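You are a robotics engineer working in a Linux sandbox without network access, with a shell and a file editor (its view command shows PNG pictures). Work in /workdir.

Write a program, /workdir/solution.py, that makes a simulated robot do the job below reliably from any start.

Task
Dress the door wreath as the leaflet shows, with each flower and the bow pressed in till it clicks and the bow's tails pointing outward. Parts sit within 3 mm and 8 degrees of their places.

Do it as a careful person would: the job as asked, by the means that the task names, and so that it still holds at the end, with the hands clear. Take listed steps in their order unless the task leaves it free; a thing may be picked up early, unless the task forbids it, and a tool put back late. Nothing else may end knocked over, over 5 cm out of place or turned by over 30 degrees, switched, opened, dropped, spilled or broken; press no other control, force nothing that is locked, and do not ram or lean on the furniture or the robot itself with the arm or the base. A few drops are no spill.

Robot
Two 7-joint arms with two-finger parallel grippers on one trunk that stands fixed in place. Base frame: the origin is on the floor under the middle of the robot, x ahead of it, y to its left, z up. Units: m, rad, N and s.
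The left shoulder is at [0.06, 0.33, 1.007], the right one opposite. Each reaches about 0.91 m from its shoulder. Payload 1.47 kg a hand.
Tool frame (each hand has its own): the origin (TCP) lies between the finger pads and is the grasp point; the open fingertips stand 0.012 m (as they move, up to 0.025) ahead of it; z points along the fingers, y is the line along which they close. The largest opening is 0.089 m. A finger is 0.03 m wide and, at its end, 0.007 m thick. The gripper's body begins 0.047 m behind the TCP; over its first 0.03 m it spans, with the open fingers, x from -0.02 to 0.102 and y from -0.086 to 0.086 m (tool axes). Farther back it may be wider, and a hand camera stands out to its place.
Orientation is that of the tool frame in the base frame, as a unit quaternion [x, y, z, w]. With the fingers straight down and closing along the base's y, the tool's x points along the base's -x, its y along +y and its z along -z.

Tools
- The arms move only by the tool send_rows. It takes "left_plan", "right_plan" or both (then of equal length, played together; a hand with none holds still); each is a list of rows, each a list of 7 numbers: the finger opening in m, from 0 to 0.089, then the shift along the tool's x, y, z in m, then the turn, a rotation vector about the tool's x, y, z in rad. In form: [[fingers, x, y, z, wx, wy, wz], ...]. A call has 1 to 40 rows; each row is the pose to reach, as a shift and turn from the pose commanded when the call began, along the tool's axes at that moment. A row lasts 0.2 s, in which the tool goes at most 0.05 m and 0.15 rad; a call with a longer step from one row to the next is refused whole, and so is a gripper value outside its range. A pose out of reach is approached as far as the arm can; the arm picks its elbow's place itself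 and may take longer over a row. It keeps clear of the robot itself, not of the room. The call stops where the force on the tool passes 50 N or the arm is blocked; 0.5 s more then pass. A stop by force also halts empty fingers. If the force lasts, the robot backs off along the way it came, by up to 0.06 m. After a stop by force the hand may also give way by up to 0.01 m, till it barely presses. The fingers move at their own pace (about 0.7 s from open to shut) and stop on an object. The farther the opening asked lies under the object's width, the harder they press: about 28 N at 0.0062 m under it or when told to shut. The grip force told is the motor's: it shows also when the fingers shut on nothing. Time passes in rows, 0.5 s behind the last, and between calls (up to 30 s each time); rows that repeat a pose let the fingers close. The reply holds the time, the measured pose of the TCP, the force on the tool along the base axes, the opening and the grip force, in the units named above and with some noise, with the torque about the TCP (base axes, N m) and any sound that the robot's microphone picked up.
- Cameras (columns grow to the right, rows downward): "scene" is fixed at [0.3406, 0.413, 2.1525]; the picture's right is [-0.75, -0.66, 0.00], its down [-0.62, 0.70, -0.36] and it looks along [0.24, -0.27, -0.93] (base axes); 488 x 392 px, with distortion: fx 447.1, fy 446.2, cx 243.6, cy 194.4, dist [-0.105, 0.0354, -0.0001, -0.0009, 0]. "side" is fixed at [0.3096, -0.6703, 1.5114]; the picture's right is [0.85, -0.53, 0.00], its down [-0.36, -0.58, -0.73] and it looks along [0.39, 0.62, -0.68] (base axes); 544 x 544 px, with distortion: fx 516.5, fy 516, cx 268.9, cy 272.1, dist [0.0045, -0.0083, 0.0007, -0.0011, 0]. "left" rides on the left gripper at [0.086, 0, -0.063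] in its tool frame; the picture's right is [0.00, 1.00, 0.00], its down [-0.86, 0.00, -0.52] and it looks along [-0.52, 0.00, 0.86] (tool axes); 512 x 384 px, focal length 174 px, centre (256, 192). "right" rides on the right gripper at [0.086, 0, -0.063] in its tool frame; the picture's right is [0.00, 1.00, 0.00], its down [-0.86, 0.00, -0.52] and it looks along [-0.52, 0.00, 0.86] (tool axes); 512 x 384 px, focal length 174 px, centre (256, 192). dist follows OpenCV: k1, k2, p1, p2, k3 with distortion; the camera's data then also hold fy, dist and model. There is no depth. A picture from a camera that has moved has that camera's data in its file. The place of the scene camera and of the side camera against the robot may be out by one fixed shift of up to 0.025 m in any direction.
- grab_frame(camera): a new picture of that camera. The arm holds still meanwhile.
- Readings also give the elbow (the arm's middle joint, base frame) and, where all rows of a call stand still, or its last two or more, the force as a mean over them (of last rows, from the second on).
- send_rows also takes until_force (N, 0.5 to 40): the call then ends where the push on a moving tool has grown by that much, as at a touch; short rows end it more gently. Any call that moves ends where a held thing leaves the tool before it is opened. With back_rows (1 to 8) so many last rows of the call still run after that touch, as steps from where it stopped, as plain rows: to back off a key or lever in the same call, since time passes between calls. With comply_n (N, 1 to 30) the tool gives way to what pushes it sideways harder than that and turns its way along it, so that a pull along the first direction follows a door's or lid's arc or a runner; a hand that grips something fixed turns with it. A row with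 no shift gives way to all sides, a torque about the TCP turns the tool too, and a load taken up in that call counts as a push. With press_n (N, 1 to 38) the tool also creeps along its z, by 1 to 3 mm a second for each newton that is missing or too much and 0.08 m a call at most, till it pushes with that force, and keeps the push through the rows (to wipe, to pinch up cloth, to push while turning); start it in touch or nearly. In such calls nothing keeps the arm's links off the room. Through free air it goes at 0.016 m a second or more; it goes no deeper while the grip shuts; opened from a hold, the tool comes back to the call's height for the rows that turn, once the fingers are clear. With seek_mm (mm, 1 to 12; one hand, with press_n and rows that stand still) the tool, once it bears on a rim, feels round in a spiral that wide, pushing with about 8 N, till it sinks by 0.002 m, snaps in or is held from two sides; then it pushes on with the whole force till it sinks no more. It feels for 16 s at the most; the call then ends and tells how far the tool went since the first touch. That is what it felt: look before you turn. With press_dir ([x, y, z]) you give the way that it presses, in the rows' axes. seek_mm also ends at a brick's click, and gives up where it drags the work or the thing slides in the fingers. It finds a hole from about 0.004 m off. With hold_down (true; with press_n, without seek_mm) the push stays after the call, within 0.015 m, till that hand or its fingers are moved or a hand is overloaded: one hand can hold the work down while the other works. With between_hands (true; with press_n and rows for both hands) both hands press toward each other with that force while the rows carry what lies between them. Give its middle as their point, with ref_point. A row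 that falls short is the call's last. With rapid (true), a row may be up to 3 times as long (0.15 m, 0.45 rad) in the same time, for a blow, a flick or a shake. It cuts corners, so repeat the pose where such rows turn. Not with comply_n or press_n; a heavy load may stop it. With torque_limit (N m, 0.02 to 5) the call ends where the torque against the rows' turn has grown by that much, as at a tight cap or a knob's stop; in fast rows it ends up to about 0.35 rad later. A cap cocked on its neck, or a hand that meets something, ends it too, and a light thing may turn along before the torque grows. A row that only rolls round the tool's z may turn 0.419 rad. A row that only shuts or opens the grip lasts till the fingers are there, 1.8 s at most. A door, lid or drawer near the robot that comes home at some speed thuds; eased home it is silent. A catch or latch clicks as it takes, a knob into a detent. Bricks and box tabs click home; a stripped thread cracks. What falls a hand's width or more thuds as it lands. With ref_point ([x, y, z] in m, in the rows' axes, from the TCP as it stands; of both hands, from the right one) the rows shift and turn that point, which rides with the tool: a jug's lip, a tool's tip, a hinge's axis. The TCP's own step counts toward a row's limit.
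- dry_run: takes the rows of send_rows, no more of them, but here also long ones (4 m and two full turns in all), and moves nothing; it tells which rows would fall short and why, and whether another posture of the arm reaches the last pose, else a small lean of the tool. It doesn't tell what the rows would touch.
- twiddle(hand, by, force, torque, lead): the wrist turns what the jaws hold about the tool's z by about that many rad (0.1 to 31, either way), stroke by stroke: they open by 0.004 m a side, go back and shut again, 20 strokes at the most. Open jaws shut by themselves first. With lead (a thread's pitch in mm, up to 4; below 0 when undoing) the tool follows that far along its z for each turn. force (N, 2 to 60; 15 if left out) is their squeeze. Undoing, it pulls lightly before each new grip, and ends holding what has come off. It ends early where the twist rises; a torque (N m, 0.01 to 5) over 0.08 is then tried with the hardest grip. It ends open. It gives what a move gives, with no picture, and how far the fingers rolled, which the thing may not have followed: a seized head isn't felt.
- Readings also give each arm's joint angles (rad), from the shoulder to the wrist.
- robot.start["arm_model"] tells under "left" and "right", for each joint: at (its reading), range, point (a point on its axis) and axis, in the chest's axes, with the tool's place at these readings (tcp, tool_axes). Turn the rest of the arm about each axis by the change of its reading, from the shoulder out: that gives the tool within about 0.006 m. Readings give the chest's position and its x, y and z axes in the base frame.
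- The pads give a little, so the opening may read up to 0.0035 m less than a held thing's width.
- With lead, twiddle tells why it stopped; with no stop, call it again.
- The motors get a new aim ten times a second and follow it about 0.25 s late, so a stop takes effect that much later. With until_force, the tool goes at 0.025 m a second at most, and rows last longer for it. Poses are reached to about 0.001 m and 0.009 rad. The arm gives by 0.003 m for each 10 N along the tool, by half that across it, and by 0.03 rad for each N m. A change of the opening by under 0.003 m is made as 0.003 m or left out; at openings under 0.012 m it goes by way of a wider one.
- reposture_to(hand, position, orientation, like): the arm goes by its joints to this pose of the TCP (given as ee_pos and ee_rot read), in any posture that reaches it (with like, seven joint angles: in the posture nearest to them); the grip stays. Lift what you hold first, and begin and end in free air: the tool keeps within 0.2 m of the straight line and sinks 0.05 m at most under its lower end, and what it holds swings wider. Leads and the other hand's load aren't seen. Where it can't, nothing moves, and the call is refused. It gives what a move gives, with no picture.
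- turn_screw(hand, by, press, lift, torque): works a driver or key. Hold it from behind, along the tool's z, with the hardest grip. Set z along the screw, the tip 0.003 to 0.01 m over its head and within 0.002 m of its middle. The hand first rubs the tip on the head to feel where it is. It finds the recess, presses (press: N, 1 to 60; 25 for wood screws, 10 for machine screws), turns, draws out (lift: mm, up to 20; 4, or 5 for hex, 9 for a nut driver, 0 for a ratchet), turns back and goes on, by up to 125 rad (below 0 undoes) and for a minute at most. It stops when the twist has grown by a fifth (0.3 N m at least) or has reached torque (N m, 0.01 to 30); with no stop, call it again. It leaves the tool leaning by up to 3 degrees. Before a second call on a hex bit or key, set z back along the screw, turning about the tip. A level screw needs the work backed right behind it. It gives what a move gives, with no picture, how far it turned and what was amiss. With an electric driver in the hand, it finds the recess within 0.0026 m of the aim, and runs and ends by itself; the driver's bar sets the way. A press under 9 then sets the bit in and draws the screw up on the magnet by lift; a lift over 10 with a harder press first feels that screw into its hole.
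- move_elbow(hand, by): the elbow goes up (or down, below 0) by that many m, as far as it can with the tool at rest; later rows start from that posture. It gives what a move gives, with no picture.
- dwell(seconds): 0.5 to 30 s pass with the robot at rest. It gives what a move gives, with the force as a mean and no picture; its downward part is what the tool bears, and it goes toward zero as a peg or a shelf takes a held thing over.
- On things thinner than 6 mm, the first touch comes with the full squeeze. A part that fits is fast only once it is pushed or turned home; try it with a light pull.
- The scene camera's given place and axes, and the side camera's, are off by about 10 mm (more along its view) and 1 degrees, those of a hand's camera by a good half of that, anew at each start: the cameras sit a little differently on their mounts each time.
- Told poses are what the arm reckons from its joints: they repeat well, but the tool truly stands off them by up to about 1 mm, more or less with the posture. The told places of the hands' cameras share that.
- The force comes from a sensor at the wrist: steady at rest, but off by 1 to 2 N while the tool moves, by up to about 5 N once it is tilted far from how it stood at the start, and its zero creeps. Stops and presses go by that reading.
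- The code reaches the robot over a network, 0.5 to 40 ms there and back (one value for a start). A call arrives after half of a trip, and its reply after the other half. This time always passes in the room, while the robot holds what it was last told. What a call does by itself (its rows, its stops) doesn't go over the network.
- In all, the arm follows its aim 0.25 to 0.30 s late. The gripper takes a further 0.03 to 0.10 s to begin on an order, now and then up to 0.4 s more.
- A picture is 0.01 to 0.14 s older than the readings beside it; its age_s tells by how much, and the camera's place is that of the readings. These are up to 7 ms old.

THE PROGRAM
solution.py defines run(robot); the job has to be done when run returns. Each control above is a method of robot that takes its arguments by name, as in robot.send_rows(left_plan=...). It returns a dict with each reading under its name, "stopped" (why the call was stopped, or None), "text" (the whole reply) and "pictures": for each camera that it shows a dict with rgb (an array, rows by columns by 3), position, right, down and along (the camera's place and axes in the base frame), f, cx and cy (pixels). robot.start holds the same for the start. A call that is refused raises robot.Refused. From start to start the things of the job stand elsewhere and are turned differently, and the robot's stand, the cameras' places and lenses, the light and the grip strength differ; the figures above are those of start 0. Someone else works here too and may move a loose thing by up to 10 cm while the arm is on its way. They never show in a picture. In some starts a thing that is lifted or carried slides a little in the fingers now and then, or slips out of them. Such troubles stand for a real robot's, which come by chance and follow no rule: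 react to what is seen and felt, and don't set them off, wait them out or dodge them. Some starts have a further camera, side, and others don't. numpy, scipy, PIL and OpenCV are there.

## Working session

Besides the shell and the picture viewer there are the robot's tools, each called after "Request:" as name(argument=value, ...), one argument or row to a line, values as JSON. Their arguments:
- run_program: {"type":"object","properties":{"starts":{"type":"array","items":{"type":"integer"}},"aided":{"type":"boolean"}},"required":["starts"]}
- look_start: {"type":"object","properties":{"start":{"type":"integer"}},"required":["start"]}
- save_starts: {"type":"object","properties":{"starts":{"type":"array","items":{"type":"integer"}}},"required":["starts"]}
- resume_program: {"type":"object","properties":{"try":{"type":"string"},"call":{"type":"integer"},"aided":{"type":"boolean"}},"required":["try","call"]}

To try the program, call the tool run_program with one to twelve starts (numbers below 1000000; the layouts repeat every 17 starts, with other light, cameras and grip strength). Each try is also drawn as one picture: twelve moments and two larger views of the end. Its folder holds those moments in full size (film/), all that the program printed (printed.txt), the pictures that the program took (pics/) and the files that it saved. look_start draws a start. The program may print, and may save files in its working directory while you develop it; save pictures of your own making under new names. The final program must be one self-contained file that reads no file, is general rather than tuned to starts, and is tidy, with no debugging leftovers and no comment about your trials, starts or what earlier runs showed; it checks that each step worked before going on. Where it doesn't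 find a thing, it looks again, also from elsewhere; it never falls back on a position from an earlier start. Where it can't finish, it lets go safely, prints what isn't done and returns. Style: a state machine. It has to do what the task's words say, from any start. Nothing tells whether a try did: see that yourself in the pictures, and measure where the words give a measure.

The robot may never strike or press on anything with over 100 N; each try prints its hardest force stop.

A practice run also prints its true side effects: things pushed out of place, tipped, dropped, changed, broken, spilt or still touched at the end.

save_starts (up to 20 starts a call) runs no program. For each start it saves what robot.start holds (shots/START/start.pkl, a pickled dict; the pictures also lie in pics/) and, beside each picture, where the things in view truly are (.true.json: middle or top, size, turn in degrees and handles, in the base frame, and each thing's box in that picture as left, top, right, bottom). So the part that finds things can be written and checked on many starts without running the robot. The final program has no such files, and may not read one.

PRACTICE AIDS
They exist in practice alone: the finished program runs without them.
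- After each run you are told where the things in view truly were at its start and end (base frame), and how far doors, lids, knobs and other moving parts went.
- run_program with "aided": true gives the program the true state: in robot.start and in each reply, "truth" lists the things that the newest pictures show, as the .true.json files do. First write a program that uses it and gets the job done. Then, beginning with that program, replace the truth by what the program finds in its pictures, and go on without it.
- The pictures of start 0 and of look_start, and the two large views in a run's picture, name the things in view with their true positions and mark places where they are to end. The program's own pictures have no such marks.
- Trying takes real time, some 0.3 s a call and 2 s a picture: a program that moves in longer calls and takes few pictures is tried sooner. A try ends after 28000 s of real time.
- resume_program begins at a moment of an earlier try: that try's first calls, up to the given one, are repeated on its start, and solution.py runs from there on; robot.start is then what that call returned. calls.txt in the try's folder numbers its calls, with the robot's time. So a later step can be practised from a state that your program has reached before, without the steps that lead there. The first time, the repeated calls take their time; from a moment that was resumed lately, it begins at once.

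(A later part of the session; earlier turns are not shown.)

```bash
cd /workdir && cat sol/00_head.py sol/10_geometry.py sol/20_arm.py sol/30_view.py
```

```text
"""Dress the door wreath as the leaflet shows.

Both hand cameras are first calibrated on the wreath's sockets.  Each part is then found,
picked, measured in the fingers by the other hand's camera, set on its socket, checked and
pressed till it clicks.  `Job`, at the end of the file, is the state machine that does this;
a state that does not work out raises `Trouble`, and the machine goes on from RECOVER.

Poses are 4 x 4 matrices in the base frame; units are m, rad and N.
"""
from dataclasses import dataclass, field, replace
from enum import Enum, auto
from itertools import product

import cv2
import numpy as np
from scipy.optimize import least_squares
from scipy.spatial.transform import Rotation

rad = np.radians
UP = np.array([0.0, 0.0, 1.0])


class Trouble(Exception):
    """A step did not work out."""


# ---------------------------------------------------------------------------- geometry

def turn(vector):
    return cv2.Rodrigues(np.array(vector, float))[0]


def turn_vector(matrix):
    return Rotation.from_matrix(matrix).as_rotvec()


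def pose(position=(0, 0, 0), rotation=np.eye(3)):
    result = np.eye(4)
    result[:3, :3], result[:3, 3] = rotation, position
    return result


def moved(frame, shift):
    return pose(frame[:3, 3] + shift, frame[:3, :3])


def carry(frame, points):
    return np.asarray(points) @ frame[:3, :3].T + frame[:3, 3]


def unit(vector):
    return vector / np.linalg.norm(vector, axis=-1, keepdims=True)


def heading(angle):
    return np.stack([np.cos(angle), np.sin(angle), np.zeros_like(angle)], -1)


def bearing(vector):
    return np.arctan2(vector[..., 1], vector[..., 0])


def apart(one, other):
    """The level distance between two points."""
    return np.linalg.norm((one - other)[:2])


def wrapped(angle):
    return (angle + np.pi) % (2 * np.pi) - np.pi


def swing(start, end):
    """The shortest turn, as a vector, that takes one direction to another."""
    axis = np.cross(start, end)
    size = np.linalg.norm(axis)
    return axis / size * np.arctan2(size, start @ end) if size > 1e-9 else np.zeros(3)


def tilt(frame):
    return np.arccos(np.clip(frame[2, 2], -1, 1))


def on_its_head(frame):
    return bool(tilt(frame) > rad(100))


def attitude(twist, pitch=0.0, roll=0.0):
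    """Tool axes: fingers down with the camera toward `twist`, then pitched camera-up."""
    return turn(UP * twist) @ np.diag([1.0, -1.0, -1.0]) @ turn([roll, pitch, 0.0])


def attitude_angles(rotation):
    """The inverse of `attitude`."""
    level = turn(swing(rotation[:, 2], -UP)) @ rotation
    roll, pitch, _ = turn_vector(level.T @ rotation)
    return np.array([bearing(level[:, 0]), pitch, roll])


# ---------------------------------------------------------------------------- arms

OPEN = 0.089
CAMERA_MOUNT = pose([0.086, 0.0, -0.063], turn([0, -rad(31.1), 0]) @ turn([0, 0, rad(90)]))
CAMERA_AIM = unit(np.array([-0.4, 0.0, 0.92]))      # a line of sight that the fingers leave free
ARM_LENGTH, WRIST_TO_TCP, WRIST_OFFSET = 0.6488, 0.2468, 0.076
TWIST_RANGE = rad(145)
TRAVEL_HEIGHT, SWING_HEIGHT = 0.875, 0.95
# Joint angles with the elbow up and out; the shoulder can do this in two ways.
EASY_POSTURES = np.array([[-1.6, 0.75, 1.71, 2.15, -0.97, 0.93, 0.56],
                          [1.54, -0.75, -1.43, 2.15, -0.97, 0.93, 0.56]])


def fingertip(gap):
    """How far the fingertips stand ahead of the TCP at this opening."""
    return np.interp(gap, [0, 0.02, 0.035, 0.045, 0.055, 0.07, OPEN],
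                     [0.0244, 0.0252, 0.0245, 0.0234, 0.022, 0.0187, 0.0121])


class Link:
    """The connection to the robot, with its newest readings."""

    def __init__(self, robot):
        self.robot, self.reading = robot, robot.start
        self.clicks = 0

    def send(self, **order):
        try:
            self.reading = self.robot.send_rows(**order)
        except self.robot.Refused as refusal:
            raise Trouble(f"a move was refused: {refusal}")
        self.clicks += "snap" in self.reading["text"]
        return self.reading


class Arm:
    def __init__(self, link, side):
        self.link, self.side = link, side
        self.sign = 1 if side == "left" else -1
        self.shoulder = np.array([0.06, 0.33 * self.sign, 1.007])
        self.parking = pose([0.45, 0.40 * self.sign, 0.98], attitude(0, rad(20)))
        self.asked_gap = OPEN
        self.mount = CAMERA_MOUNT
        self.joint_errors = np.zeros(7)     # how far the joints truly stand off their readings
        self.model = {name: np.array(value) for name, value in link.robot.start["arm_model"][side].items()}
        self.roll_sign = np.sign(-self.model["axis"][6] @ self.model["tool_axes"][2])

    def read(self, name):
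        return self.link.reading[f"{self.side}_{name}"]

    @property
    def pose(self):
        told = pose(self.read("ee_pos"), Rotation.from_quat(self.read("ee_rot")).as_matrix())
        return self.corrected(told, self.joints)

    @property
    def gap(self):
        return self.read("finger_gap")

    @property
    def grip_force(self):
        return self.read("grasp_force")

    @property
    def joints(self):
        return np.array(self.read("joint angles"))

    @property
    def wrist_flipped(self):
        forearm_roll, wrist_bend = self.joints[4:6]
        return wrist_bend < 0 or abs(forearm_roll) > 2.7

    def pose_at(self, joints):
        frame, model = pose(self.shoulder[2] * UP), self.model
        for point, axis, angle in zip(model["point"], model["axis"], joints - model["at"]):
            frame = frame @ pose(point, turn(angle * unit(axis))) @ pose(-point)
        return frame @ pose(model["tcp"], model["tool_axes"].T)

    def corrected(self, told, joints):
        """The tool's true pose, for one that the robot reckons from these readings of the joints."""
        return self.pose_at(joints + self.joint_errors) @ np.linalg.inv(self.pose_at(joints)) @ told

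    def azimuth(self, point):
        return bearing(point - self.shoulder)

    def slack(self, position, direction):
        """Spare reach with the TCP at `position` and the fingers along `direction`."""
        span = position - WRIST_TO_TCP * direction - self.shoulder
        along = np.sum(span * direction, -1)
        across = np.linalg.norm(span - along[..., None] * direction, axis=-1)
        return ARM_LENGTH - np.hypot(along, across - WRIST_OFFSET)

    def coordinates(self, frame, wrist_roll=0.0):
        """Position, twist, pitch and roll; the twist lies on the turn that the wrist allows."""
        angles = attitude_angles(frame[:3, :3])
        middle = self.azimuth(frame[:3, 3]) + wrist_roll
        angles[0] = middle + wrapped(angles[0] - middle)
        return np.r_[frame[:3, 3], angles]

    def path(self, stops, step):
        """Poses, one for each row, from the present pose through the stops."""
        here = self.coordinates(self.pose, np.clip(self.roll_sign * self.joints[6], -0.5, 0.5))
        poses = []
        for stop in stops:
            there = self.coordinates(stop)
            change = there - here
            rows = max(np.linalg.norm(change[:3]) / step, np.linalg.norm(change[3:]) / 0.12)
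            if rows < 0.03 and stop is not stops[-1]:
                continue
            for share in np.linspace(0, 1, int(rows) + 2)[1:]:
                point = here + share * change
                poses.append(pose(point[:3], attitude(*point[3:])))
            here = there
        return poses

    def rows(self, poses):
        steps = np.linalg.inv(self.pose) @ np.array(poses)
        return [[self.asked_gap, *s[:3, 3].tolist(), *turn_vector(s[:3, :3]).tolist()] for s in steps]

    def send(self, rows, **options):
        return self.link.send(**{f"{self.side}_plan": rows}, **options)

    def can_follow(self, *stops):
        poses = self.path(stops, 0.1)
        kept = np.unique(np.linspace(0, len(poses) - 1, 40).round().astype(int))
        try:
            reply = self.link.robot.dry_run(**{f"{self.side}_plan": self.rows([poses[k] for k in kept])})
        except self.link.robot.Refused:
            return False
        return "every row is in reach" in reply["text"]

    def miss(self, goal):
        """How far the tool is from a pose, with turns counted at a lever of 0.05 m."""
        error = np.linalg.inv(goal) @ self.pose
        return np.linalg.norm(np.r_[error[:3, 3], 0.05 * turn_vector(error[:3, :3])])

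    def move(self, *stops, step=0.04, within=0.003):
        """Go through free air; a stop on the way or a missed goal is a trouble."""
        goal = stops[-1]
        for _ in range(3):
            poses = self.path(stops, step) + [goal] * 2
            for first in range(0, len(poses), 20):
                stretch = poses[first:first + 20]
                reply = self.send(self.rows(stretch))
                if reply["stopped"]:
                    raise Trouble(reply["stopped"])
                if self.miss(stretch[-1]) > 0.01:
                    break
            if not within < self.miss(goal) < 0.03:
                break
            stops = [goal]
        if self.miss(goal) > max(within, 0.0015):
            raise Trouble(f"the {self.side} arm fell short")

    def reposture(self, goal, like):
        """Go to a pose by the joints, in a posture like the one given; tell whether it went."""
        try:
            self.link.reading = self.link.robot.reposture_to(
                hand=self.side, position=goal[:3, 3].tolist(), like=like.tolist(),
                orientation=Rotation.from_matrix(goal[:3, :3]).as_quat().tolist())
        except self.link.robot.Refused:
            return False
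        return self.miss(goal) < 0.01

    def unwind(self):
        """Go to an easy posture in small steps of the joints, which a loaded hand can also take."""
        easy = min(EASY_POSTURES, key=lambda posture: np.abs(posture - self.joints).sum())
        for joints in np.linspace(self.joints, easy, int(np.abs(easy - self.joints).max() / 0.3) + 2)[1:]:
            self.reposture(self.raised(self.pose_at(joints), SWING_HEIGHT, -np.inf), joints)

    def feel(self, goal, force=2.0, step=0.004):
        """Go straight to a pose until something is touched; tell whether it was."""
        poses = self.path([goal], step)
        return bool(self.send(self.rows(poses[:40]), until_force=force)["stopped"])

    def set_gap(self, gap):
        self.asked_gap = float(np.clip(gap, 0, OPEN))
        return self.send([[self.asked_gap, 0, 0, 0, 0, 0, 0]] * 3)

    def grip(self, hold):
        """Close in small steps, so as not to crush the part; tell whether it is held."""
        for under in np.arange(-0.0026, 0.011, 0.0031):
            self.set_gap(hold.width - under)
            if self.grip_force > hold.force:
                return under > -0.002 and self.holds()
        return False

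    def holds(self):
        return self.grip_force > 1.5 and self.gap > 0.0015

    def within_reach(self, frame, spare=0.012):
        """The pose, drawn toward the shoulder as far as needed."""
        while self.slack(frame[:3, 3], frame[:3, 2]) < spare:
            frame = moved(frame, -0.005 * heading(self.azimuth(frame[:3, 3])))
        return frame

    def raised(self, frame, height, spare=0.004):
        return self.within_reach(moved(frame, UP * max(0.0, height - frame[2, 3])), spare)

    def get_to(self, goal, *ahead, within=0.003):
        """Go to a pose over the things on the table, in a posture that also reaches `ahead`.

        Tells whether the arm found a way.
        """
        def straight():
            stops = [self.raised(self.pose, TRAVEL_HEIGHT), self.raised(goal, TRAVEL_HEIGHT), goal]
            if not self.can_follow(*stops, *ahead):
                return False
            self.move(*stops, within=within)
            return True

        if not self.wrist_flipped and straight():
            return True
        place = self.pose[:3, 3]
        backed = moved(self.pose, -0.04 * ramp(place[0], 0.55, 0.6) * heading(self.azimuth(place)))
        self.move(self.raised(backed, SWING_HEIGHT, 0.04), within=np.inf)
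        if self.pose[2, 3] > TRAVEL_HEIGHT:
            if self.reposture(self.raised(goal, SWING_HEIGHT, 0.02), EASY_POSTURES[0]) and straight():
                return True
            self.unwind()
        return straight()

    def travel(self, goal, within=0.003):
        if not self.get_to(goal, within=within):
            raise Trouble(f"the {self.side} arm cannot reach there")

    def park(self):
        if self.miss(self.parking) > 0.03:
            self.travel(self.parking, within=0.02)

    def viewpoint(self, target, distance, rotation, floor):
        """A pose no lower than `floor` from which the hand camera sees the target."""
        position = target - rotation @ (distance * CAMERA_AIM + CAMERA_MOUNT[:3, 3])
        position[2] = max(position[2], floor)
        return self.within_reach(pose(position, rotation))

    def look(self):
        picture = self.link.robot.grab_frame(camera=self.side)["pictures"][self.side]
        return View(picture, self)


# ---------------------------------------------------------------------------- pictures

# Hue range in degrees, and the saturations between which a pixel fades into the colour.
COLOURS = {
    "green": (72, 150, 0.12, 0.34),
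    "red": (-8, 15, 0.12, 0.52),
    "pink": (-48, -3, 0.10, 0.32),
    "purple": (240, 310, 0.10, 0.32),
    "blue": (203, 238, 0.16, 0.52),
    "yellow": (39, 70, 0.18, 0.66),
    "amber": (36, 56, 0.25, 0.66),
    "brown": (20, 41, 0.14, 0.28),
    "wood": (21, 39, 0.16, 0.38),
    "loop": (-25, 10, 0.06, 0.24),
}
LOOK_ALIKE = ({"red", "pink"}, {"yellow", "amber"}, {"green"}, {"purple"})


def ramp(value, low, high):
    return np.clip((value - low) / (high - low), 0, 1)


def shade(rgb, colour):
    """How much, from 0 to 1, each pixel has of a colour."""
    hue, saturation, value = cv2.split(cv2.cvtColor(rgb, cv2.COLOR_RGB2HSV))
    if colour == "white":
        return ramp(saturation, 0.35, 0.15) * ramp(value, 0.15, 0.3)
    first, last, faint, full = COLOURS[colour]
    off = np.abs((hue - (first + last) / 2 + 180) % 360 - 180) - (last - first) / 2
    return ramp(off, 3, -3) * ramp(saturation, faint, full) * ramp(saturation * value, 0.02, 0.05)


def blackness(rgb):
    """1 where a picture shows the black fingers, or nothing."""
    brightest = rgb.max(-1)
    return ((brightest < 0.33) & (np.ptp(rgb, axis=-1) < 0.02 + 0.1 * brightest)).astype(np.float32)


def disc(radius):
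    return cv2.getStructuringElement(cv2.MORPH_ELLIPSE, (2 * radius + 1,) * 2)


def summit(image):
    """The row and column of an image's highest inner cell, to a fraction of a cell."""
    inner = image[1:-1, 1:-1]
    i, j = np.add(np.unravel_index(inner.argmax(), inner.shape), 1)
    fine = [(a - c) / min(2 * (a - 2 * b + c), -1e-9) for a, b, c in (image[i - 1:i + 2, j], image[i, j - 1:j + 2])]
    return np.array([i, j]) + np.clip(fine, -1, 1)


class Chart:
    """A level grid of points round a centre, for looking at a plane from straight above."""

    def __init__(self, centre, half, cell):
        self.centre, self.cell = np.array(centre, float), cell
        self.half = np.round(np.broadcast_to(half, 2) / cell).astype(int)
        self.points = self.point(np.moveaxis(np.indices(2 * self.half + 1), 0, -1))

    def point(self, index):
        level = (np.asarray(index) - self.half) * self.cell
        return self.centre + np.concatenate([level, np.zeros_like(level[..., :1])], -1)

    def index(self, points):
        return (points[..., :2] - self.centre[:2]) / self.cell + self.half

    def lookup(self, image, points):
        index = np.clip(np.round(self.index(points)).astype(int), 0, 2 * self.half)
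        return image[index[..., 0], index[..., 1]]

    def rings(self, image, *bands):
        """For each cell, the weighted sum of the image's means over bands (inner, outer, weight)."""
        size = int(max(outer for _, outer, _ in bands) / self.cell) + 2
        radius = np.hypot(*np.mgrid[-size:size + 1, -size:size + 1]) * self.cell
        kernel = 0
        for inner, outer, weight in bands:
            band = ramp(np.minimum(radius - inner if inner else 1, outer - radius), -self.cell, self.cell)
            kernel = kernel + weight * band / band.sum()
        return cv2.filter2D(image, -1, kernel.astype(np.float32))


class View:
    """A picture from a hand camera, white-balanced, with the pose that it was taken from."""
    HAND_ROW = 325          # from here down the picture shows only the hand

    def __init__(self, picture, arm):
        axes = np.array([picture[name] for name in ("right", "down", "along")]).T
        self.arm, self.joints = arm, arm.joints
        self.told = pose(arm.read("ee_pos"), axes @ CAMERA_MOUNT[:3, :3].T)
        self.focal, self.middle = picture["f"], np.array([picture["cx"], picture["cy"]], float)
        rgb = cv2.GaussianBlur(picture["rgb"].astype(np.float32), (0, 0), 0.5)
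        sample = rgb[:250:3, ::3].reshape(-1, 3)
        bright = sample[sample.min(1) >= np.percentile(sample.min(1), 60)]
        self.rgb = rgb / np.maximum(np.median(bright, axis=0), 1)

    @property
    def tool(self):
        return self.arm.corrected(self.told, self.joints)

    @property
    def camera(self):
        return self.tool @ self.arm.mount

    def project(self, points):
        local = carry(np.linalg.inv(self.camera), points)
        return local[..., :2] / np.maximum(local[..., 2:], 1e-3) * self.focal + self.middle

    def sample(self, points):
        """The picture's colours at a grid of points; black where it does not show them."""
        pixels = self.project(points).astype(np.float32)
        return cv2.remap(self.rgb[:self.HAND_ROW], pixels[..., 0], pixels[..., 1], cv2.INTER_LINEAR)
```

```bash
cd /workdir && cat sol/40_wreath.py sol/50_parts.py sol/60_fit.py
```

```text
# ---------------------------------------------------------------------------- the wreath

SOCKETS = 13                        # counted anticlockwise from the hanging loop
COLLARED = (1, 4, 8, 11)            # these stand higher than the others
SOCKET_STEP = 2 * np.pi / SOCKETS
SOCKET_RISE, COLLAR_RISE = 0.027, 0.004
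NOMINAL_TABLE = 0.74
TABLE_HALF_LENGTH = 0.66            # the wreath lies in the middle


@dataclass
class Wreath:
    """The wreath as one arm sees it.  It can turn round its fixed middle."""
    centre: np.ndarray              # at the height of the socket tops
    angle: float                    # toward the hanging loop
    radius: float = 0.12

    @property
    def table(self):
        return self.centre[2] - SOCKET_RISE

    def outward(self, socket):
        return self.angle + (np.asarray(socket) + 0.5) * SOCKET_STEP

    def top(self, socket):
        rise = COLLAR_RISE * np.isin(socket, COLLARED)
        return self.centre + self.radius * heading(self.outward(socket)) + np.multiply.outer(rise, UP)

    def seated(self, kind, socket):
        """The pose that a part ends in."""
        return pose(self.top(socket) - kind.seat * UP, turn(UP * self.outward(socket)))


def loop_angle(view, centre):
    """The direction of the hanging loop from the wreath's middle, or None."""
    chart = Chart(centre - 0.012 * UP, 0.21, 0.0015)
    match = chart.rings(shade(view.sample(chart.points), "loop"),
                        (0.008, 0.016, 1.0), (0, 0.005, -1.0), (0.020, 0.027, -1.5))
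    angles = rad(np.arange(0.0, 360.0))
    scores = np.max([chart.lookup(match, chart.centre + r * heading(angles))
                     for r in np.arange(0.150, 0.170, 0.002)], axis=0)
    return wrapped(angles[scores.argmax()]) if scores.max() > 0.1 else None


def find_wreath(view):
    """The wreath's rough place from one picture, or None."""
    chart = Chart([0.72, 0.0, NOMINAL_TABLE + 0.02], (0.4, 0.6), 0.003)
    match = chart.rings(shade(view.sample(chart.points), "brown"),
                        (0.098, 0.138, 1.0), (0, 0.07, -1.0), (0.158, 0.17, -0.5))
    if match.max() < 0.5:
        return None
    centre = chart.point(np.unravel_index(match.argmax(), match.shape))
    centre[2] = NOMINAL_TABLE + SOCKET_RISE
    angle = loop_angle(view, centre)
    return None if angle is None else Wreath(centre, angle)


def socket_match(view, chart):
    """How much each cell looks like the middle of a socket's brass rim."""
    rgb = view.sample(chart.points)
    brass = 0.5 * (rgb[..., 0] + rgb[..., 1]) - 0.7 * rgb[..., 2]
    return chart.rings(brass, (0.0037, 0.0064, 1.0), (0, 0.0034, -0.6), (0.0068, 0.0082, -0.4))


def sight_socket(view, guess, reach):
    """The top of a socket within `reach` of a guess at its height, or None."""
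    chart = Chart(guess, reach + 0.009, 0.0004)
    pixel = view.project(guess)
    if np.any(np.abs(pixel - view.middle) > view.middle - 12):
        return None
    match = socket_match(view, chart)
    match[np.linalg.norm(chart.points - guess, axis=-1) > reach + 0.001] = 0
    top = chart.point(summit(match))
    return top if match.max() > 0.06 and apart(top, guess) < reach else None


def align_sockets(view, wreath, sockets, shift, spin, stretch):
    """The wreath, shifted, turned and scaled within these bounds to lie on the sockets seen."""
    chart = Chart(wreath.centre + 0.001 * UP, 0.16, 0.0006)
    match = cv2.GaussianBlur(cv2.dilate(np.clip(socket_match(view, chart), 0, 0.25), np.ones((3, 3))), (0, 0), 1.5)
    steps = np.arange(-shift, shift + 1e-6, 0.0015)
    shifts = np.array([(x, y, 0) for x in steps for y in steps])
    best = (-1, wreath)
    for change, scale in product(np.arange(-spin, spin + 1e-6, 0.01), np.arange(-stretch, stretch + 1e-6, 0.01)):
        trial = Wreath(wreath.centre, wreath.angle + change, wreath.radius * (1 + scale))
        scores = chart.lookup(match, trial.top(sockets) + shifts[:, None]).sum(1)
        if scores.max() > best[0]:
            best = (scores.max(), Wreath(wreath.centre + shifts[scores.argmax()], trial.angle, trial.radius))
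    return best[1]


def calibrate(arm, views, wreath):
    """Fit the arm's errors and the wreath's place to the sockets in several pictures.

    The unknowns are the shift and turn of the camera on its mount, the errors of the joints,
    and the wreath's centre, angle and radius.
    """
    def adopt(x):
        arm.mount, arm.joint_errors = CAMERA_MOUNT @ pose(x[:3], turn(x[3:6])), x[6:13]
        return Wreath(x[13:16], x[16], x[17])

    def errors(x):
        tops = adopt(x).top(every)
        return np.r_[(np.array([view.project(tops) for view in views]) - pixels)[seen].ravel(), (x - start) / leeway]

    every = np.arange(SOCKETS)
    x = start = np.r_[np.zeros(13), wreath.centre, wreath.angle, wreath.radius]
    leeway = np.r_[[0.04] * 3, [0.05] * 3, [0.012] * 7, [1.0] * 4, 0.0005]
    adopt(x)
    guesses = [align_sockets(view, wreath, every, 0.027, 0.1, 0.08) for view in views]
    for reach in (0.004, 0.003, 0.002):
        pixels = np.full((len(views), SOCKETS, 2), np.nan)
        for n, k in product(range(len(views)), every):
            top = sight_socket(views[n], guesses[n].top(k), reach)
            if top is not None:
                pixels[n, k] = views[n].project(top)
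        seen = np.isfinite(pixels[..., 0])
        if seen.mean() < 0.4:
            return None
        fit = least_squares(errors, x, loss="cauchy" if reach < 0.004 else "soft_l1", f_scale=0.4, x_scale=0.001)
        x = fit.x
        guesses = [adopt(x)] * len(views)
    misses = np.hypot(*fit.fun[:2 * seen.sum()].reshape(-1, 2).T)
    return guesses[0] if np.sum(misses < 0.7) > 0.4 * seen.size else None


# ---------------------------------------------------------------------------- the parts

@dataclass(eq=False)
class Hold:
    """A way to pinch a part."""
    height: float                   # of the pinch, on the stem's line
    width: float
    across: np.ndarray = None       # the line that the fingers close along; None: any, square to the stem
    floor: float = -np.inf          # the fingers stay between these heights of the part
    ceiling: float = np.inf
    depth: float = 0.007            # how far the fingertips best reach past the pinch
    skew: float = rad(12)           # how far the fingers may close off that line
    force: float = 4.0              # the fingers stop closing once they press harder than this


@dataclass(eq=False)
class Kind:
    """A kind of part.  Its frame has the origin at the foot and z up the stem."""
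    name: str
    colours: tuple                  # the first is the colour that it is found by
    pieces: list                    # convex pieces: (points, index of the colour or None)
    head: np.ndarray                # the middle of the first colour
    patch: float                    # the radius that this colour covers
    radius: float
    height: float
    holds: list
    lean: float = 0.0               # its tilt when it lies on its side
    round: bool = True              # whether it looks the same when turned about its stem
    seat: float = 0.020             # how far its foot ends below the top of the socket

    @property
    def points(self):
        return np.concatenate([points for points, _ in self.pieces])


def lathe(*profile):
    """Points on rings, given as (radius, height) in mm."""
    circle = heading(np.arange(20) * np.pi / 10)
    return 0.001 * np.concatenate([r * circle + h * UP for r, h in profile])


def mirrored(points):
    """A piece given in mm, and its mirror image across the part's x axis."""
    return [0.001 * np.array(points) * [1, side, 1] for side in (1, -1)]


STEM, CALYX = lathe((2.2, 0), (2.8, 1), (2.8, 20)), lathe((6, 20), (10.5, 25))
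BY_THE_STEM = Hold(0.006, 0.006, ceiling=0.0195, depth=0.006)       # for a part that lies on its head


def gerbera(colour):
    petals, core = lathe((11, 25), (26.4, 27.2), (26.4, 28.7), (18, 32)), lathe((6.4, 33.3), (4, 35.3))
    return Kind(f"{colour} gerbera", (colour, "green"), [(STEM, 1), (CALYX, 1), (petals, 0), (core, None)],
                0.029 * UP, 0.025, 0.027, 0.036, [Hold(0.0275, 0.0515)], rad(47))


def rose(colour):
    petals = lathe((9, 24), (14.9, 28.2), (16.2, 33.6), (16.2, 38.9), (13.9, 42.8))
    return Kind(f"{colour} rose", (colour, "green"), [(STEM, 1), (lathe((6, 20), (9.5, 24)), 1), (petals, 0)],
                0.034 * UP, 0.016, 0.018, 0.044, [Hold(0.034, 0.0352, depth=0.009, skew=rad(35))], rad(63))


def daisy():
    petals, core = lathe((11, 25), (21.5, 26.8), (21.5, 28.3), (15, 31)), lathe((6.6, 33.1), (4, 35.5))
    return Kind("daisy", ("amber", "green"), [(STEM, 1), (CALYX, 1), (petals, None), (core, 0)],
                0.034 * UP, 0.0063, 0.023, 0.036, [Hold(0.0275, 0.0433)], rad(53))


def collar():
    leaf = np.concatenate(mirrored([(10, 2.8, 1.7), (22, 7.6, 3), (31, 8.5, 3), (36, 7.1, 2.5), (39.1, 2, 2.5)]))
    pieces = [(leaf @ turn(UP * k * 2 * np.pi / 7).T, 0) for k in range(7)]
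    pieces += [(lathe((9.6, 0), (9.6, 10)), 0), (lathe((6.6, 7.1)), None)]
    return Kind("collar", ("green",), pieces, 0.003 * UP, 0.033, 0.039, 0.010,
                [Hold(0.0085, 0.0215, floor=0.0036, depth=0.004, skew=rad(6), force=15)], round=False, seat=0.011)


def bow():
    """The tails point along its x axis."""
    loop = [(x * side, y, z) for side in (1, -1)
            for x, y, z in [(4.3, 6, 26), (4.3, 6, 33), (9, 22, 24.8), (9, 22, 38.5), (12.1, 29.5, 31)]]
    tail = [(5, 0, 24.9), (5, 7.7, 24.9), (31.8, 12.7, 24.2)]
    blue = mirrored(loop) + mirrored(tail + [(37.4, 7.2, 24.2)]) + mirrored(tail + [(32.6, 20.3, 24.2)])
    blue.append(0.001 * np.array(list(product((-6.3, 6.3), (-6, 6), (23, 36.6)))))
    holds = [Hold(0.031, 0.0595, np.array([0.0, 1, 0]), skew=rad(15)),
             Hold(0.032, 0.015, np.array([1.0, 0, 0]), floor=0.027, depth=0.004, skew=rad(15))]
    return Kind("bow", ("blue", "green"), [(points, 0) for points in blue] + [(STEM, 1), (lathe((5, 20), (7, 23)), 1)],
                np.array([0.005, 0, 0.029]), 0.03, 0.036, 0.038, holds, rad(33), round=False)


COLLAR, DAISY, BOW = collar(), daisy(), bow()
YELLOW, RED, PINK, PURPLE = gerbera("yellow"), gerbera("red"), rose("pink"), rose("purple")
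KINDS = (COLLAR, YELLOW, RED, PINK, PURPLE, DAISY, BOW)

# The leaflet, step by step: what goes on which socket.
LEAFLET = [(COLLAR, 1), (COLLAR, 4), (COLLAR, 11), (COLLAR, 8),
           (YELLOW, 11), (RED, 8), (YELLOW, 1), (RED, 4),
           (PINK, 2), (PURPLE, 5), (PINK, 10), (PURPLE, 7),
           (DAISY, 12), (DAISY, 9), (DAISY, 0), (DAISY, 3),
           (BOW, 6)]


# ---------------------------------------------------------------------------- seeing parts

def spot_parts(view, kind, table):
    """Rough places of the heads of this kind that a picture shows, each with how clear it is."""
    chart = Chart([0.71, view.camera[1, 3], table + min(kind.head[2], 0.026)], (0.27, 0.4), 0.002)
    rgb = view.sample(chart.points)
    patch = shade(rgb, kind.colours[0])
    match = chart.rings(patch, (0, 0.9 * kind.patch, 1.0), (kind.patch + 0.005, kind.patch + 0.012, -0.8))
    if kind is DAISY:               # its core or, from behind, its calyx among white petals
        tinted = 1 - shade(rgb, "white")
        calyx = chart.rings(shade(rgb, "green"), (0, 0.008, 0.6)) - chart.rings(tinted, (0.015, 0.025, 1.5))
        match = np.maximum(match - chart.rings(tinted, (0.009, 0.015, 0.6)), calyx)
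    if kind.name.endswith("rose"):
        match -= chart.rings(shade(rgb, "red"), (0, 0.02, 1.0))
    peaks = np.argwhere((match == cv2.dilate(match, np.ones((21, 21)))) & (match > 0.24))
    return [(chart.point(peak), match[tuple(peak)]) for peak in peaks]


def smoothed(image, blur):
    return cv2.GaussianBlur(image, (0, 0), blur)


class Window:
    """A square cut from a picture round a part, for matching the part's outline.

    Poses are taken in `frame`: the base frame, or the tool frame of a hand that holds the part.
    `beside` lists other parts, with their poses in the base frame, that are not to be taken for this one.
    """
    HALF, CELL, FINE = 52, 0.001, 4

    def __init__(self, view, kind, centre, frame=np.eye(4), stem_only=False, beside=()):
        camera = view.camera
        sight = carry(frame, centre) - camera[:3, 3]
        camera = pose(camera[:3, 3], turn(swing(camera[:3, 2], unit(sight))) @ camera[:3, :3])
        self.kind, self.depth, self.stem_only = kind, np.linalg.norm(sight), stem_only
        self.from_frame = np.linalg.inv(camera) @ frame
        self.v, self.u = (np.mgrid[-self.HALF:self.HALF, -self.HALF:self.HALF] + 0.5) * self.CELL
        self.rgb = view.sample(carry(camera, np.dstack([self.u, self.v, np.full_like(self.u, self.depth)])))
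        self.seen = np.dstack([shade(self.rgb, colour) for colour in kind.colours])
        hidden = cv2.dilate(cv2.erode(blackness(self.rgb), np.ones((2, 2))), np.ones((4, 4)))
        self.weight = np.dstack([1 - hidden] * len(kind.colours))
        self.weight[..., 0] *= not stem_only
        for (other, part), (n, colour) in product(beside, enumerate(kind.colours)):
            if any({colour, other.colours[0]} <= group for group in LOOK_ALIKE):
                covered = self.outline([other.points], np.linalg.inv(frame) @ part)
                self.weight[..., n] *= 1 - cv2.dilate(covered, disc(3))

    def paint(self, pieces, part):
        """Convex pieces as the camera would see them, each in the layer that it names."""
        local = self.from_frame @ part
        canvas = np.zeros((2 * self.HALF * self.FINE,) * 2 + (3,), np.uint8)
        pieces = [(carry(local, points), layer) for points, layer in pieces]
        for points, layer in sorted(pieces, key=lambda piece: -np.linalg.norm(piece[0].mean(0))):
            cells = points[:, :2] / np.maximum(points[:, 2:], 0.01) * self.depth / self.CELL + self.HALF
            hull = cv2.convexHull(np.round(8 * (cells * self.FINE - 0.5)).astype(np.int32))
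            cv2.fillConvexPoly(canvas, hull, [255 * (layer == k) for k in range(3)], cv2.LINE_8, 3)
        return cv2.resize(canvas, (2 * self.HALF,) * 2, interpolation=cv2.INTER_AREA) * np.float32(1 / 255)

    def outline(self, bodies, part=np.eye(4)):
        return self.paint([(np.array(points), 0) for points in bodies], part)[..., 0]

    def draw(self, part):
        return self.paint(self.kind.pieces, part)[..., :len(self.kind.colours)]

    def errors(self, part, blur):
        return smoothed((self.draw(part) - self.seen) * self.weight, blur).ravel()

    def overlap(self, part):
        """How well, from 0 to 1, the drawn part and the colours in and near it agree."""
        drawn = self.draw(part)
        near = cv2.dilate(drawn, np.ones((9, 9))).reshape(drawn.shape) * self.weight
        return np.sum(np.minimum(drawn, self.seen) * near) / (np.sum(np.maximum(drawn, self.seen) * near) + 1)

    def texture(self):
        """The fine pattern of light and dark, evened out for the lighting."""
        grey = np.log(self.rgb.sum(-1) + 0.1)
        detail = smoothed(grey, 0.7) - smoothed(grey, 2.5)
        return detail / np.sqrt(smoothed(detail ** 2, 4) + 1e-4)

    def ray(self):
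        """A point of the part, with the camera's place and the plane square to its sight of that point."""
        point, patch = (0.016 * UP, 0.016) if self.stem_only else (self.kind.head, self.kind.patch)
        colour = (self.seen * self.weight)[..., int(self.stem_only)] ** 2
        if self.kind is DAISY and not self.stem_only:
            colour = colour * cv2.blur(shade(self.rgb, "white"), (25, 25)) ** 3
        middle = np.zeros(2)
        for margin in (0.02, 0.012, 0.006, 0.004):
            mass = colour * (np.hypot(self.u - middle[0], self.v - middle[1]) < patch + margin) + 1e-9
            middle = np.array([np.sum(mass * self.u), np.sum(mass * self.v)]) / mass.sum()
        camera = np.linalg.inv(self.from_frame)
        line = camera[:3, :3] @ unit(np.r_[middle, self.depth])
        return point, camera[:3, 3], np.eye(3) - np.outer(line, line)


class Fit:
    """A part's pose as matched to some windows."""

    def __init__(self, windows, part):
        self.windows, self.part, self.kind = windows, part, windows[0].kind

    def errors(self, blur):
        return np.concatenate([window.errors(self.part, blur) for window in self.windows])

    def misfit(self, blur=1.5):
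        return float(np.sum(self.errors(blur) ** 2))

    def overlaps(self):
        return np.array([window.overlap(self.part) for window in self.windows])

    def nudged(self, shift=(0, 0, 0), spin=(0, 0, 0)):
        """The fit with the part moved along, and turned about, its own axes at its head."""
        head = pose(self.kind.head)
        return Fit(self.windows, self.part @ head @ pose(shift, turn(spin)) @ np.linalg.inv(head))

    def refined(self, blurs, tilting=True):
        """A better fit nearby, by one damped Gauss-Newton step for each blur."""
        def tried(change):
            return fit.nudged(change[:3], change[3:])

        steps = np.diag([0.0006] * 3 + [0.035] * 3)[[True] * 3 + [tilting] * 2 + [not self.kind.round]]
        fit = self
        for blur in blurs:
            slopes = np.array([tried(step / 2).errors(blur) - tried(-step / 2).errors(blur) for step in steps])
            change = np.linalg.solve(slopes @ slopes.T + 0.01 * np.eye(len(steps)), -slopes @ fit.errors(blur))
            change *= 8 / max(8, np.abs(change).max())
            fit = min((tried(share * change @ steps) for share in (0, 0.5, 1, 2)), key=lambda f: f.misfit(blur))
        return fit


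def best_fit(open_windows, kind, guess, rotations, tilting=True):
    """Match a part whose head is near `guess`, starting from the likeliest of these rotations."""
    def at_guess(rotation):
        return pose(guess - rotation @ kind.head, rotation)

    def on_rays(rotation):
        pulls = [(eye - rotation @ point, plane) for point, eye, plane in rays]
        pulls.append((at_guess(rotation)[:3, 3], 0.01 * np.eye(3)))
        foot = np.linalg.solve(sum(plane for _, plane in pulls), sum(plane @ point for point, plane in pulls))
        return pose(foot, rotation)

    rays = [window.ray() for window in open_windows(guess)]
    windows = open_windows(carry(on_rays(rotations[0]), kind.head))
    trials = [Fit(windows, place(rotation)) for place in (on_rays, at_guess) for rotation in rotations]
    trials = sorted(trials, key=lambda trial: trial.misfit(2.5))[:3] + trials[:1]
    best = min((trial.refined((2.5, 2.5, 1.5), tilting) for trial in trials), key=Fit.misfit)
    return best.refined((1.5, 0.8, 0.8, 0.8), tilting)


SPINS = [turn(UP * angle) for angle in np.arange(16) * np.pi / 8]


def upright_turns(kind):
    if kind is COLLAR:
        return [turn(UP * angle) for angle in np.arange(5) * 2 * np.pi / 35]
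    return SPINS[:1] if kind.round else SPINS


def resting_turns(kind):
    """Rotations in which a part may have come to rest."""
    leans = [] if kind is COLLAR else [(0, kind.lean)]
    if kind.round:                  # on its rim
        leans.append((0, rad(90)))
    if kind is BOW:                 # on its back, on either loop, or on its head
        leans += list(rad([(0, -75), (47, 0), (-47, 0), (0, 170)]))
    flipped = [turn([np.pi, 0, 0])] if kind.round else []
    return upright_turns(kind) + flipped + [spin @ turn([*lean, 0]) for lean in leans for spin in SPINS]


def fit_resting(views, kind, guess, beside, tilting=True):
    """Match a part that lies or stands near `guess`; a slight tilt counts only if it shows clearly."""
    fit = best_fit(lambda head: [Window(view, kind, head, beside=beside) for view in views], kind, guess,
                   resting_turns(kind) if tilting else upright_turns(kind), tilting)
    if tilting and tilt(fit.part) < rad(22):
        righting = fit.part[:3, :3].T @ swing(fit.part[:3, 2], UP)
        upright = fit.nudged(spin=righting).refined((0.8, 0.8), tilting=False)
        if upright.misfit(0.8) < 1.3 * fit.misfit(0.8):
            return upright
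    return fit


def finger_bodies(gap):
    """The ends of the fingers, as convex pieces in the tool frame."""
    blade = [(0.011, 0), (0.0138, -0.0012), (0.015, -0.004), (0.015, -0.045)], 0.007
    rib = [(0.003, -0.008), (0.009, -0.014), (0.009, -0.045)], 0.012
    inner, tip = gap / 2 + 0.0005, fingertip(gap)
    return [[(edge * x, side * (inner + y), tip + z) for x, z in profile for y in (0, thick) for edge in (1, -1)]
            for profile, thick in (blade, rib) for side in (1, -1)]


def on_fingers(view, tool, gap, kind):
    """The tool's pose, shifted across the line of sight to where a picture shows its fingers."""
    tip = fingertip(gap)
    ends = list(product((-0.02, 0.02), (-gap / 2 - 0.016, gap / 2 + 0.016), (tip + 0.004, tip - 0.014)))
    for _ in range(3):
        window = Window(view, kind, tip * UP, tool)
        light = np.minimum(window.rgb.max(-1) + 0.5 * window.seen.max(-1), 0.7)
        edges = (smoothed(light, 1.5) - light) * cv2.erode(np.float32(light > 0), np.ones((9, 9)))
        drawn = window.outline(finger_bodies(gap))
        pattern = (smoothed(drawn, 0.6) - smoothed(drawn, 1.5)) * window.outline([ends])
        down, right = summit(cv2.matchTemplate(edges, pattern[4:-4, 4:-4], cv2.TM_CCORR)) - 4
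        tool = tool @ pose(0.9 * window.CELL * np.array([right, down, 0]) @ window.from_frame[:3, :3])
    return tool


def fit_held(kind, expected, gap, shots, beside):
    """A held part's pose in the tool frame, and how well each picture agrees.

    `shots` pairs pictures, the holder's own first, with the holder's poses.  The other hand's
    camera sees petals and ribbon edge-on, where they have no clear outline, so it goes by the stem.
    """
    def open_windows(head):
        windows = [Window(view, kind, head, frame, n > 0 and kind is not COLLAR, beside)
                   for n, ((view, _), frame) in enumerate(zip(shots, frames))]
        for window in windows:
            if window.stem_only:
                window.weight *= 1 - window.outline(finger_bodies(gap))[..., None]
        return windows

    frames = [on_fingers(view, tool, gap, kind) for view, tool in shots]
    spins = (0,) if kind.round else (0, -0.3, 0.3)
    rotations = [turn([0, pitch, 0]) @ expected[:3, :3] @ turn(UP * spin)
                 for pitch in (0, -0.3, 0.3, -0.6, 0.6, -0.9, 0.9) for spin in spins]
    fit = best_fit(open_windows, kind, carry(expected, kind.head), rotations)
    return np.linalg.inv(shots[0][1]) @ frames[0] @ fit.part, fit.overlaps()


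def likeness(kind, held, before, now):
    """How alike, up to 1, a held part looks in two of the holder's pictures."""
    first, second = (Window(view, kind, carry(held, kind.head), view.tool) for view in (before, now))
    inside = cv2.erode(first.outline([points for points, _ in kind.pieces], held), np.ones((3, 3))) > 0.9
    one, other = first.texture()[inside], second.texture()[inside]
    return one @ other / (np.linalg.norm(one) * np.linalg.norm(other) + 1e-6)
```

```bash
cd /workdir && cat sol/70_plan.py
```

```text
# ---------------------------------------------------------------------------- planning

RACK_HEIGHT, PLATE_HEIGHT = 0.020, 0.009
FINGER_HALF_WIDTH = 0.015
APPROACH = 0.035        # the straight way down to a part, and up again
RELEASE = 0.008         # how much wider than a part the fingers open to let it go
DETOUR = 4.0            # the cost of laying a part down and taking it anew
PINCH_DEPTHS = (0.004, 0.0055, 0.007, 0.009, 0.0005, -0.003, -0.006)    # of the fingertips past the pinch
PINCH_SIDES = (0, -0.006, 0.006, -0.0105, 0.0105)                       # of the pinch off the fingers' middle


def hand_points(closed, opened):
    """Points on the hand's outside in the tool frame, with the fingers anywhere between two gaps."""
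    tip = fingertip(closed)
    end = [(x, tip) for x in (-0.011, -0.005, 0, 0.005, 0.011)]
    end += [(side * x, tip - back) for side in (1, -1) for x, back in ((0.014, 0.001), (0.015, 0.004))]
    points = [(x, y, z) for x, z in end for y in (closed / 2 + 0.001, opened / 2 + 0.002, opened / 2 + 0.007)]
    points += [(x, y, tip - back) for x in (-0.015, 0, 0.015) for back in (0.009, 0.016, 0.026)
               for y in (closed / 2 + 0.001, opened / 2 + 0.012)]
    points += [(x, opened / 2 + out, z) for x in (-0.018, 0.018) for out, z in ((0.025, -0.015), (0.05, -0.045))]
    points += [(x, y, z) for x, half, z in ((0.024, 0.052, -0.047), (-0.024, 0.052, -0.047), (0.102, 0.013, -0.047),
                                            (-0.056, 0.021, -0.078), (-0.056, 0.021, -0.098), (-0.056, 0.021, -0.116),
                                            (-0.05, 0.04, -0.16), (-0.055, 0.05, -0.22)) for y in (0, half / 2, half)]
    return np.concatenate([np.array(points) * [1, side, 1] for side in (1, -1)])


class Relief:
    """The heights of the things round a place."""

    def __init__(self, centre, wreath, placed):
        self.table = wreath.table
        self.chart = Chart([*centre[:2], self.table], 0.2, 0.002)
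        self.heights = np.full(self.chart.points.shape[:2], self.table, np.float32)
        self.from_middle = self.distance(wreath.centre)
        self.add(self.from_middle < 0.147, self.table + PLATE_HEIGHT)
        self.add((self.from_middle > 0.083) & (self.from_middle < 0.147), self.table + RACK_HEIGHT)
        for socket in range(SOCKETS):
            self.add(self.distance(wreath.top(socket)) < 0.007, wreath.top(socket)[2])
        for kind, socket in placed:
            top = wreath.top(socket)
            self.add(self.distance(top) < kind.radius, top[2] - kind.seat + kind.height)

    def distance(self, point):
        return np.linalg.norm(self.chart.points[..., :2] - point[:2], axis=-1)

    def add(self, mask, height):
        grown = cv2.dilate(mask.astype(np.uint8), np.ones((3, 3))) > 0
        self.heights[grown] = np.maximum(self.heights[grown], height)

    def hull(self, cells):
        mask = np.zeros(self.heights.shape, np.uint8)
        return cv2.fillConvexPoly(mask, cv2.convexHull(np.round(cells[:, ::-1]).astype(np.int32)), 1)

    def add_seen(self, views, kind, part, others):
        """Add the racks, and the loose parts of the kinds `others`, that all the pictures agree on."""
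        def agreed(colour, rise):
            shots = [view.sample(self.chart.points + rise * UP) for view in views]
            shades = np.array([shade(rgb, colour) for rgb in shots])
            hidden = np.array([blackness(rgb) for rgb in shots])
            return (np.maximum(shades, hidden).min(0) > 0.5) & (shades.max(0) > 0.5)

        def cleaned(mask, size=3):
            off_wreath = (mask & (self.from_middle > 0.15)).astype(np.uint8)
            return cv2.morphologyEx(off_wreath, cv2.MORPH_OPEN, np.ones((size, size)))

        count, labels = cv2.connectedComponents(cleaned(agreed("wood", RACK_HEIGHT), 5))
        for label in range(1, count):
            self.add(self.hull(np.argwhere(labels == label)), self.table + RACK_HEIGHT)
        own = cv2.dilate(self.hull(self.chart.index(carry(part, kind.points))), np.ones((5, 5))) > 0
        for other in others:
            rises = (0.003,) if other is COLLAR else (0.016, 0.023, 0.03, 0.037)
            mask = cleaned(np.any([agreed(other.colours[0], rise) for rise in rises], axis=0) & ~own)
            if other is DAISY:          # only its small core has a colour
                gerberas = cv2.dilate(cv2.morphologyEx(mask, cv2.MORPH_OPEN, disc(6)), disc(5))
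                mask = cv2.dilate(mask * (1 - gerberas), disc(8)) * ~own
            self.add(mask, self.table + other.height + (0 if other is COLLAR else 0.004))

    def clearance(self, positions, rotations, points):
        """For each pose, the height of its lowest point over what is under that point."""
        world = positions[:, None] + points @ rotations.transpose(0, 2, 1)
        return np.min(world[..., 2] - self.chart.lookup(self.heights, world), axis=1)


def attitudes(first_twist, least_pitch):
    """Tool axes for a grid of twists, pitches (from `least_pitch`, in degrees) and rolls."""
    angles = rad(list(product(range(0, 360, 10), range(least_pitch, 66, 5), range(-25, 26, 5))))
    level = Rotation.from_rotvec((first_twist + angles[:, :1]) * UP).as_matrix() @ attitude(0.0)
    return level @ Rotation.from_rotvec(angles[:, [2, 1]] @ np.eye(3)[:2]).as_matrix()


def reach_cost(arm, positions, rotations, lift, least_pitch=rad(-31)):
    """How awkward each tool pose is for the arm, there and lifted; infinite if out of its reach."""
    fingers = rotations[:, :, 2]
    slack = np.minimum(arm.slack(positions, fingers), arm.slack(positions + lift * UP, fingers))
    level = rotations[:, :, 0] + fingers * rotations[:, 2:, 0] / (1.0001 - fingers[:, 2:])
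    twist = np.abs(wrapped(bearing(level) - arm.azimuth(positions)))
    pitch, roll = np.arcsin(rotations[:, 2, 0]), np.abs(np.arcsin(rotations[:, 2, 1]))
    cost = (ramp(slack, 0.015, 0.0) ** 2 + 0.4 * (twist / rad(90)) ** 2 + 0.3 * (pitch / rad(45)) ** 2
            + 2 * ramp(pitch, rad(48), rad(68)) + ramp(pitch, rad(-10), rad(-30)) + 0.5 * (roll / rad(20)) ** 2)
    possible = (slack > 0.0012) & (twist < TWIST_RANGE) & (fingers[:, 2] < -np.cos(rad(68))) & (pitch > least_pitch)
    return np.where(possible, cost, np.inf)


@dataclass
class Grasp:
    """A tool pose to take a part from, and the opening to come down with."""
    hold: Hold
    tool: np.ndarray
    opening: float
    cost: float

    def above(self):
        """Where the fingers start from: straight up, as far as they can with the part between them."""
        closing = self.tool[:3, 1]
        return moved(self.tool, APPROACH * unit(UP - closing * closing[2]))

    def is_like(self, other):
        cosine = (np.sum(self.tool[:3, :3] * other.tool[:3, :3]) - 1) / 2
        return cosine > np.cos(rad(22)) and apart(self.tool[:3, 3], other.tool[:3, 3]) < 0.025


def pinched_width(points, positions, rotations, tip):
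    """For each tool pose, how wide these points are where the finger pads meet them."""
    x, y, z = np.moveaxis((points - positions[:, None]) @ rotations, -1, 0)
    y = y * (np.abs(x) < FINGER_HALF_WIDTH - 0.002) * (z < tip - 0.002)
    return 2 * np.minimum(y.max(1), -y.min(1))


def grasps_by(hold, arm, kind, part, relief, rotations):
    """The best grasp with this hold for each of the tool's rotations that allows one."""
    axis, tip, closing = part[:3, 2], fingertip(hold.width), rotations[:, :, 1]
    if hold.across is None:
        skew = np.arcsin(np.minimum(np.abs(closing @ axis), 1))
    else:
        skew = np.arccos(np.minimum(np.abs(closing @ part[:3, :3] @ hold.across), 1))
    rotations, skew = rotations[skew < hold.skew], skew[skew < hold.skew]
    best, chosen = np.full(len(rotations), np.inf), {}
    for depth, side in product(PINCH_DEPTHS, PINCH_SIDES):
        positions = carry(part, hold.height * UP) - rotations @ [side, 0, tip - depth]
        cost = (reach_cost(arm, positions, rotations, APPROACH)
                + 1.5 * (skew / hold.skew) ** 2 + 3 * (skew / rad(30)) ** 2
                + 0.6 * (side / 0.0105) ** 2 + 1.5 * ((depth - hold.depth) / 0.005) ** 2)
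        if depth < 0.004:           # a last resort, for a round head that lies in a narrow place
            live = np.flatnonzero((cost < best) & (best > DETOUR))
            widths = np.zeros(len(cost))
            widths[live] = pinched_width(carry(part, kind.points), positions[live], rotations[live], tip)
            cost = np.where((widths > 0.83 * hold.width) & kind.round, cost + DETOUR, np.inf)
        for spare in (0.014, 0.008):
            live = np.flatnonzero(cost < best)
            points = hand_points(hold.width, hold.width + spare)
            clearance = relief.clearance(positions[live], rotations[live], points)
            fingers = points[points[:, 2] > -0.02]
            heights = fingers @ (axis @ rotations[live]).T + (positions[live] - part[:3, 3]) @ axis
            clearance[(heights.min(0) < hold.floor) | (heights.max(0) > hold.ceiling)] = -1
            total = cost[live] + ramp(clearance, 0.004, 0.0) + (0.014 - spare) / 0.008
            for n, value in zip(live[clearance > 0.0005], total[clearance > 0.0005]):
                if value < best[n]:
                    best[n], chosen[n] = value, Grasp(hold, pose(positions[n], rotations[n]), hold.width + spare, value)
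    return [chosen[n] for n in sorted(chosen)]


def plan_grasps(arm, kind, part, relief, failed):
    """Ways to take a part, other than those that have failed, the best first."""
    if kind is BOW:
        line = bearing(part[:3, 0])
    else:
        line = bearing(part[:3, 2]) if tilt(part) > rad(20) else arm.azimuth(part[:3, 3])
    rotations = attitudes(line, least_pitch=-30)
    holds = kind.holds + [BY_THE_STEM] if kind is not COLLAR and on_its_head(part) else kind.holds
    grasps = [grasp for hold in holds for grasp in grasps_by(hold, arm, kind, part, relief, rotations)
              if not any(map(grasp.is_like, failed))]
    return sorted(grasps, key=lambda grasp: grasp.cost)


@dataclass
class Placing:
    """A tool pose with the held part's foot at the top of its socket, and how deep it may go."""
    tool: np.ndarray
    depth: float
    cost: float


def plan_placings(arm, kind, held, gap, wreath, socket, relief):
    """Ways to put a held part on its socket, the best first; `held` is its pose in the tool frame."""
    spins = rad(np.arange(0, 360, 10))
    upright = Rotation.from_rotvec(np.outer(wreath.outward(socket) + spins, UP)).as_matrix()
    rotations = upright @ held[:3, :3].T
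    positions = wreath.top(socket) - rotations @ held[:3, 3]
    spare = relief.clearance(positions, rotations, hand_points(gap, gap + RELEASE)) - 0.002
    cost = reach_cost(arm, positions - 0.012 * UP, rotations, 0.03) + 1.5 * ramp(spare, min(kind.seat, 0.014), 0.005)
    if kind is BOW:
        cost[1:] += 1.5             # it would have to be turned in its socket
    return [Placing(pose(positions[n], rotations[n]), min(spare[n], kind.seat - 0.004), cost[n])
            for n in np.argsort(cost) if np.isfinite(cost[n]) and spare[n] > 0.006]


def stem_pitch(held):
    """The tool's pitch at which a held part stands most nearly upright."""
    return np.arctan2(held[0, 2], -held[2, 2])


def best_grasps(arm, kind, part, relief, failed, wreath, socket, round_socket):
    """Grasps, each with the cost of both taking and placing the part, the best first."""
    found, lowest = [], np.inf
    for grasp in plan_grasps(arm, kind, part, relief, failed):
        if grasp.cost > lowest + 0.5:
            break
        held = np.linalg.inv(grasp.tool) @ part
        placings = plan_placings(arm, kind, held, grasp.hold.width, wreath, socket, round_socket)
        least_tilt = abs(stem_pitch(held) - np.clip(stem_pitch(held), rad(-45), rad(65)))
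        detour = DETOUR + 12 * ramp(least_tilt, rad(70), rad(100))      # beyond that it falls on its head
        onward = min(placings[0].cost, detour) if placings else detour
        found.append(replace(grasp, cost=grasp.cost + onward))
        lowest = min(lowest, found[-1].cost)
    return sorted(found, key=lambda grasp: grasp.cost)


def plan_setdowns(arm, kind, held, gap, spot, relief):
    """Ways to lay a held part down on a spot, as (cost, tool pose, pose that it comes to rest in)."""
    rotations = attitudes(0.0, least_pitch=-50)
    turned = rotations @ held[:3, :3]
    lean = np.arccos(np.clip(turned[:, 2, 2], -1, 1))
    lowest = np.min(turned[:, 2] @ kind.points.T, axis=1)
    feet = spot - turned @ (0.6 * kind.head) * [1, 1, 0] - np.outer(lowest, UP)
    positions = feet - rotations @ held[:3, 3]
    cost = reach_cost(arm, positions, rotations, APPROACH, rad(-51)) + 20 * ramp(lean, rad(75), rad(90))
    cost += ((lean - kind.lean) / rad(20 if kind.lean else 5)) ** 2
    live = np.flatnonzero(np.isfinite(cost))
    drop = np.maximum(0.002 - relief.clearance(positions[live], rotations[live], hand_points(gap, gap + RELEASE)), 0)
    positions[live, 2] += drop
    cost[live] += (drop / 0.004) ** 2
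    directions = np.round(bearing(turned[:, :, 2]) / rad(30)) % 12 * (kind.lean > 0)
    setdowns = []
    for direction in np.unique(directions[np.isfinite(cost)]):
        n = np.argmin(np.where(directions == direction, cost, np.inf))
        resting = turn(UP * direction * rad(30)) @ turn([0, kind.lean, 0])
        foot = spot - resting @ (0.6 * kind.head) * [1, 1, 0] - UP * np.min(kind.points @ resting[2])
        setdowns.append((cost[n], pose(positions[n], rotations[n]), pose(foot, resting)))
    return setdowns
```

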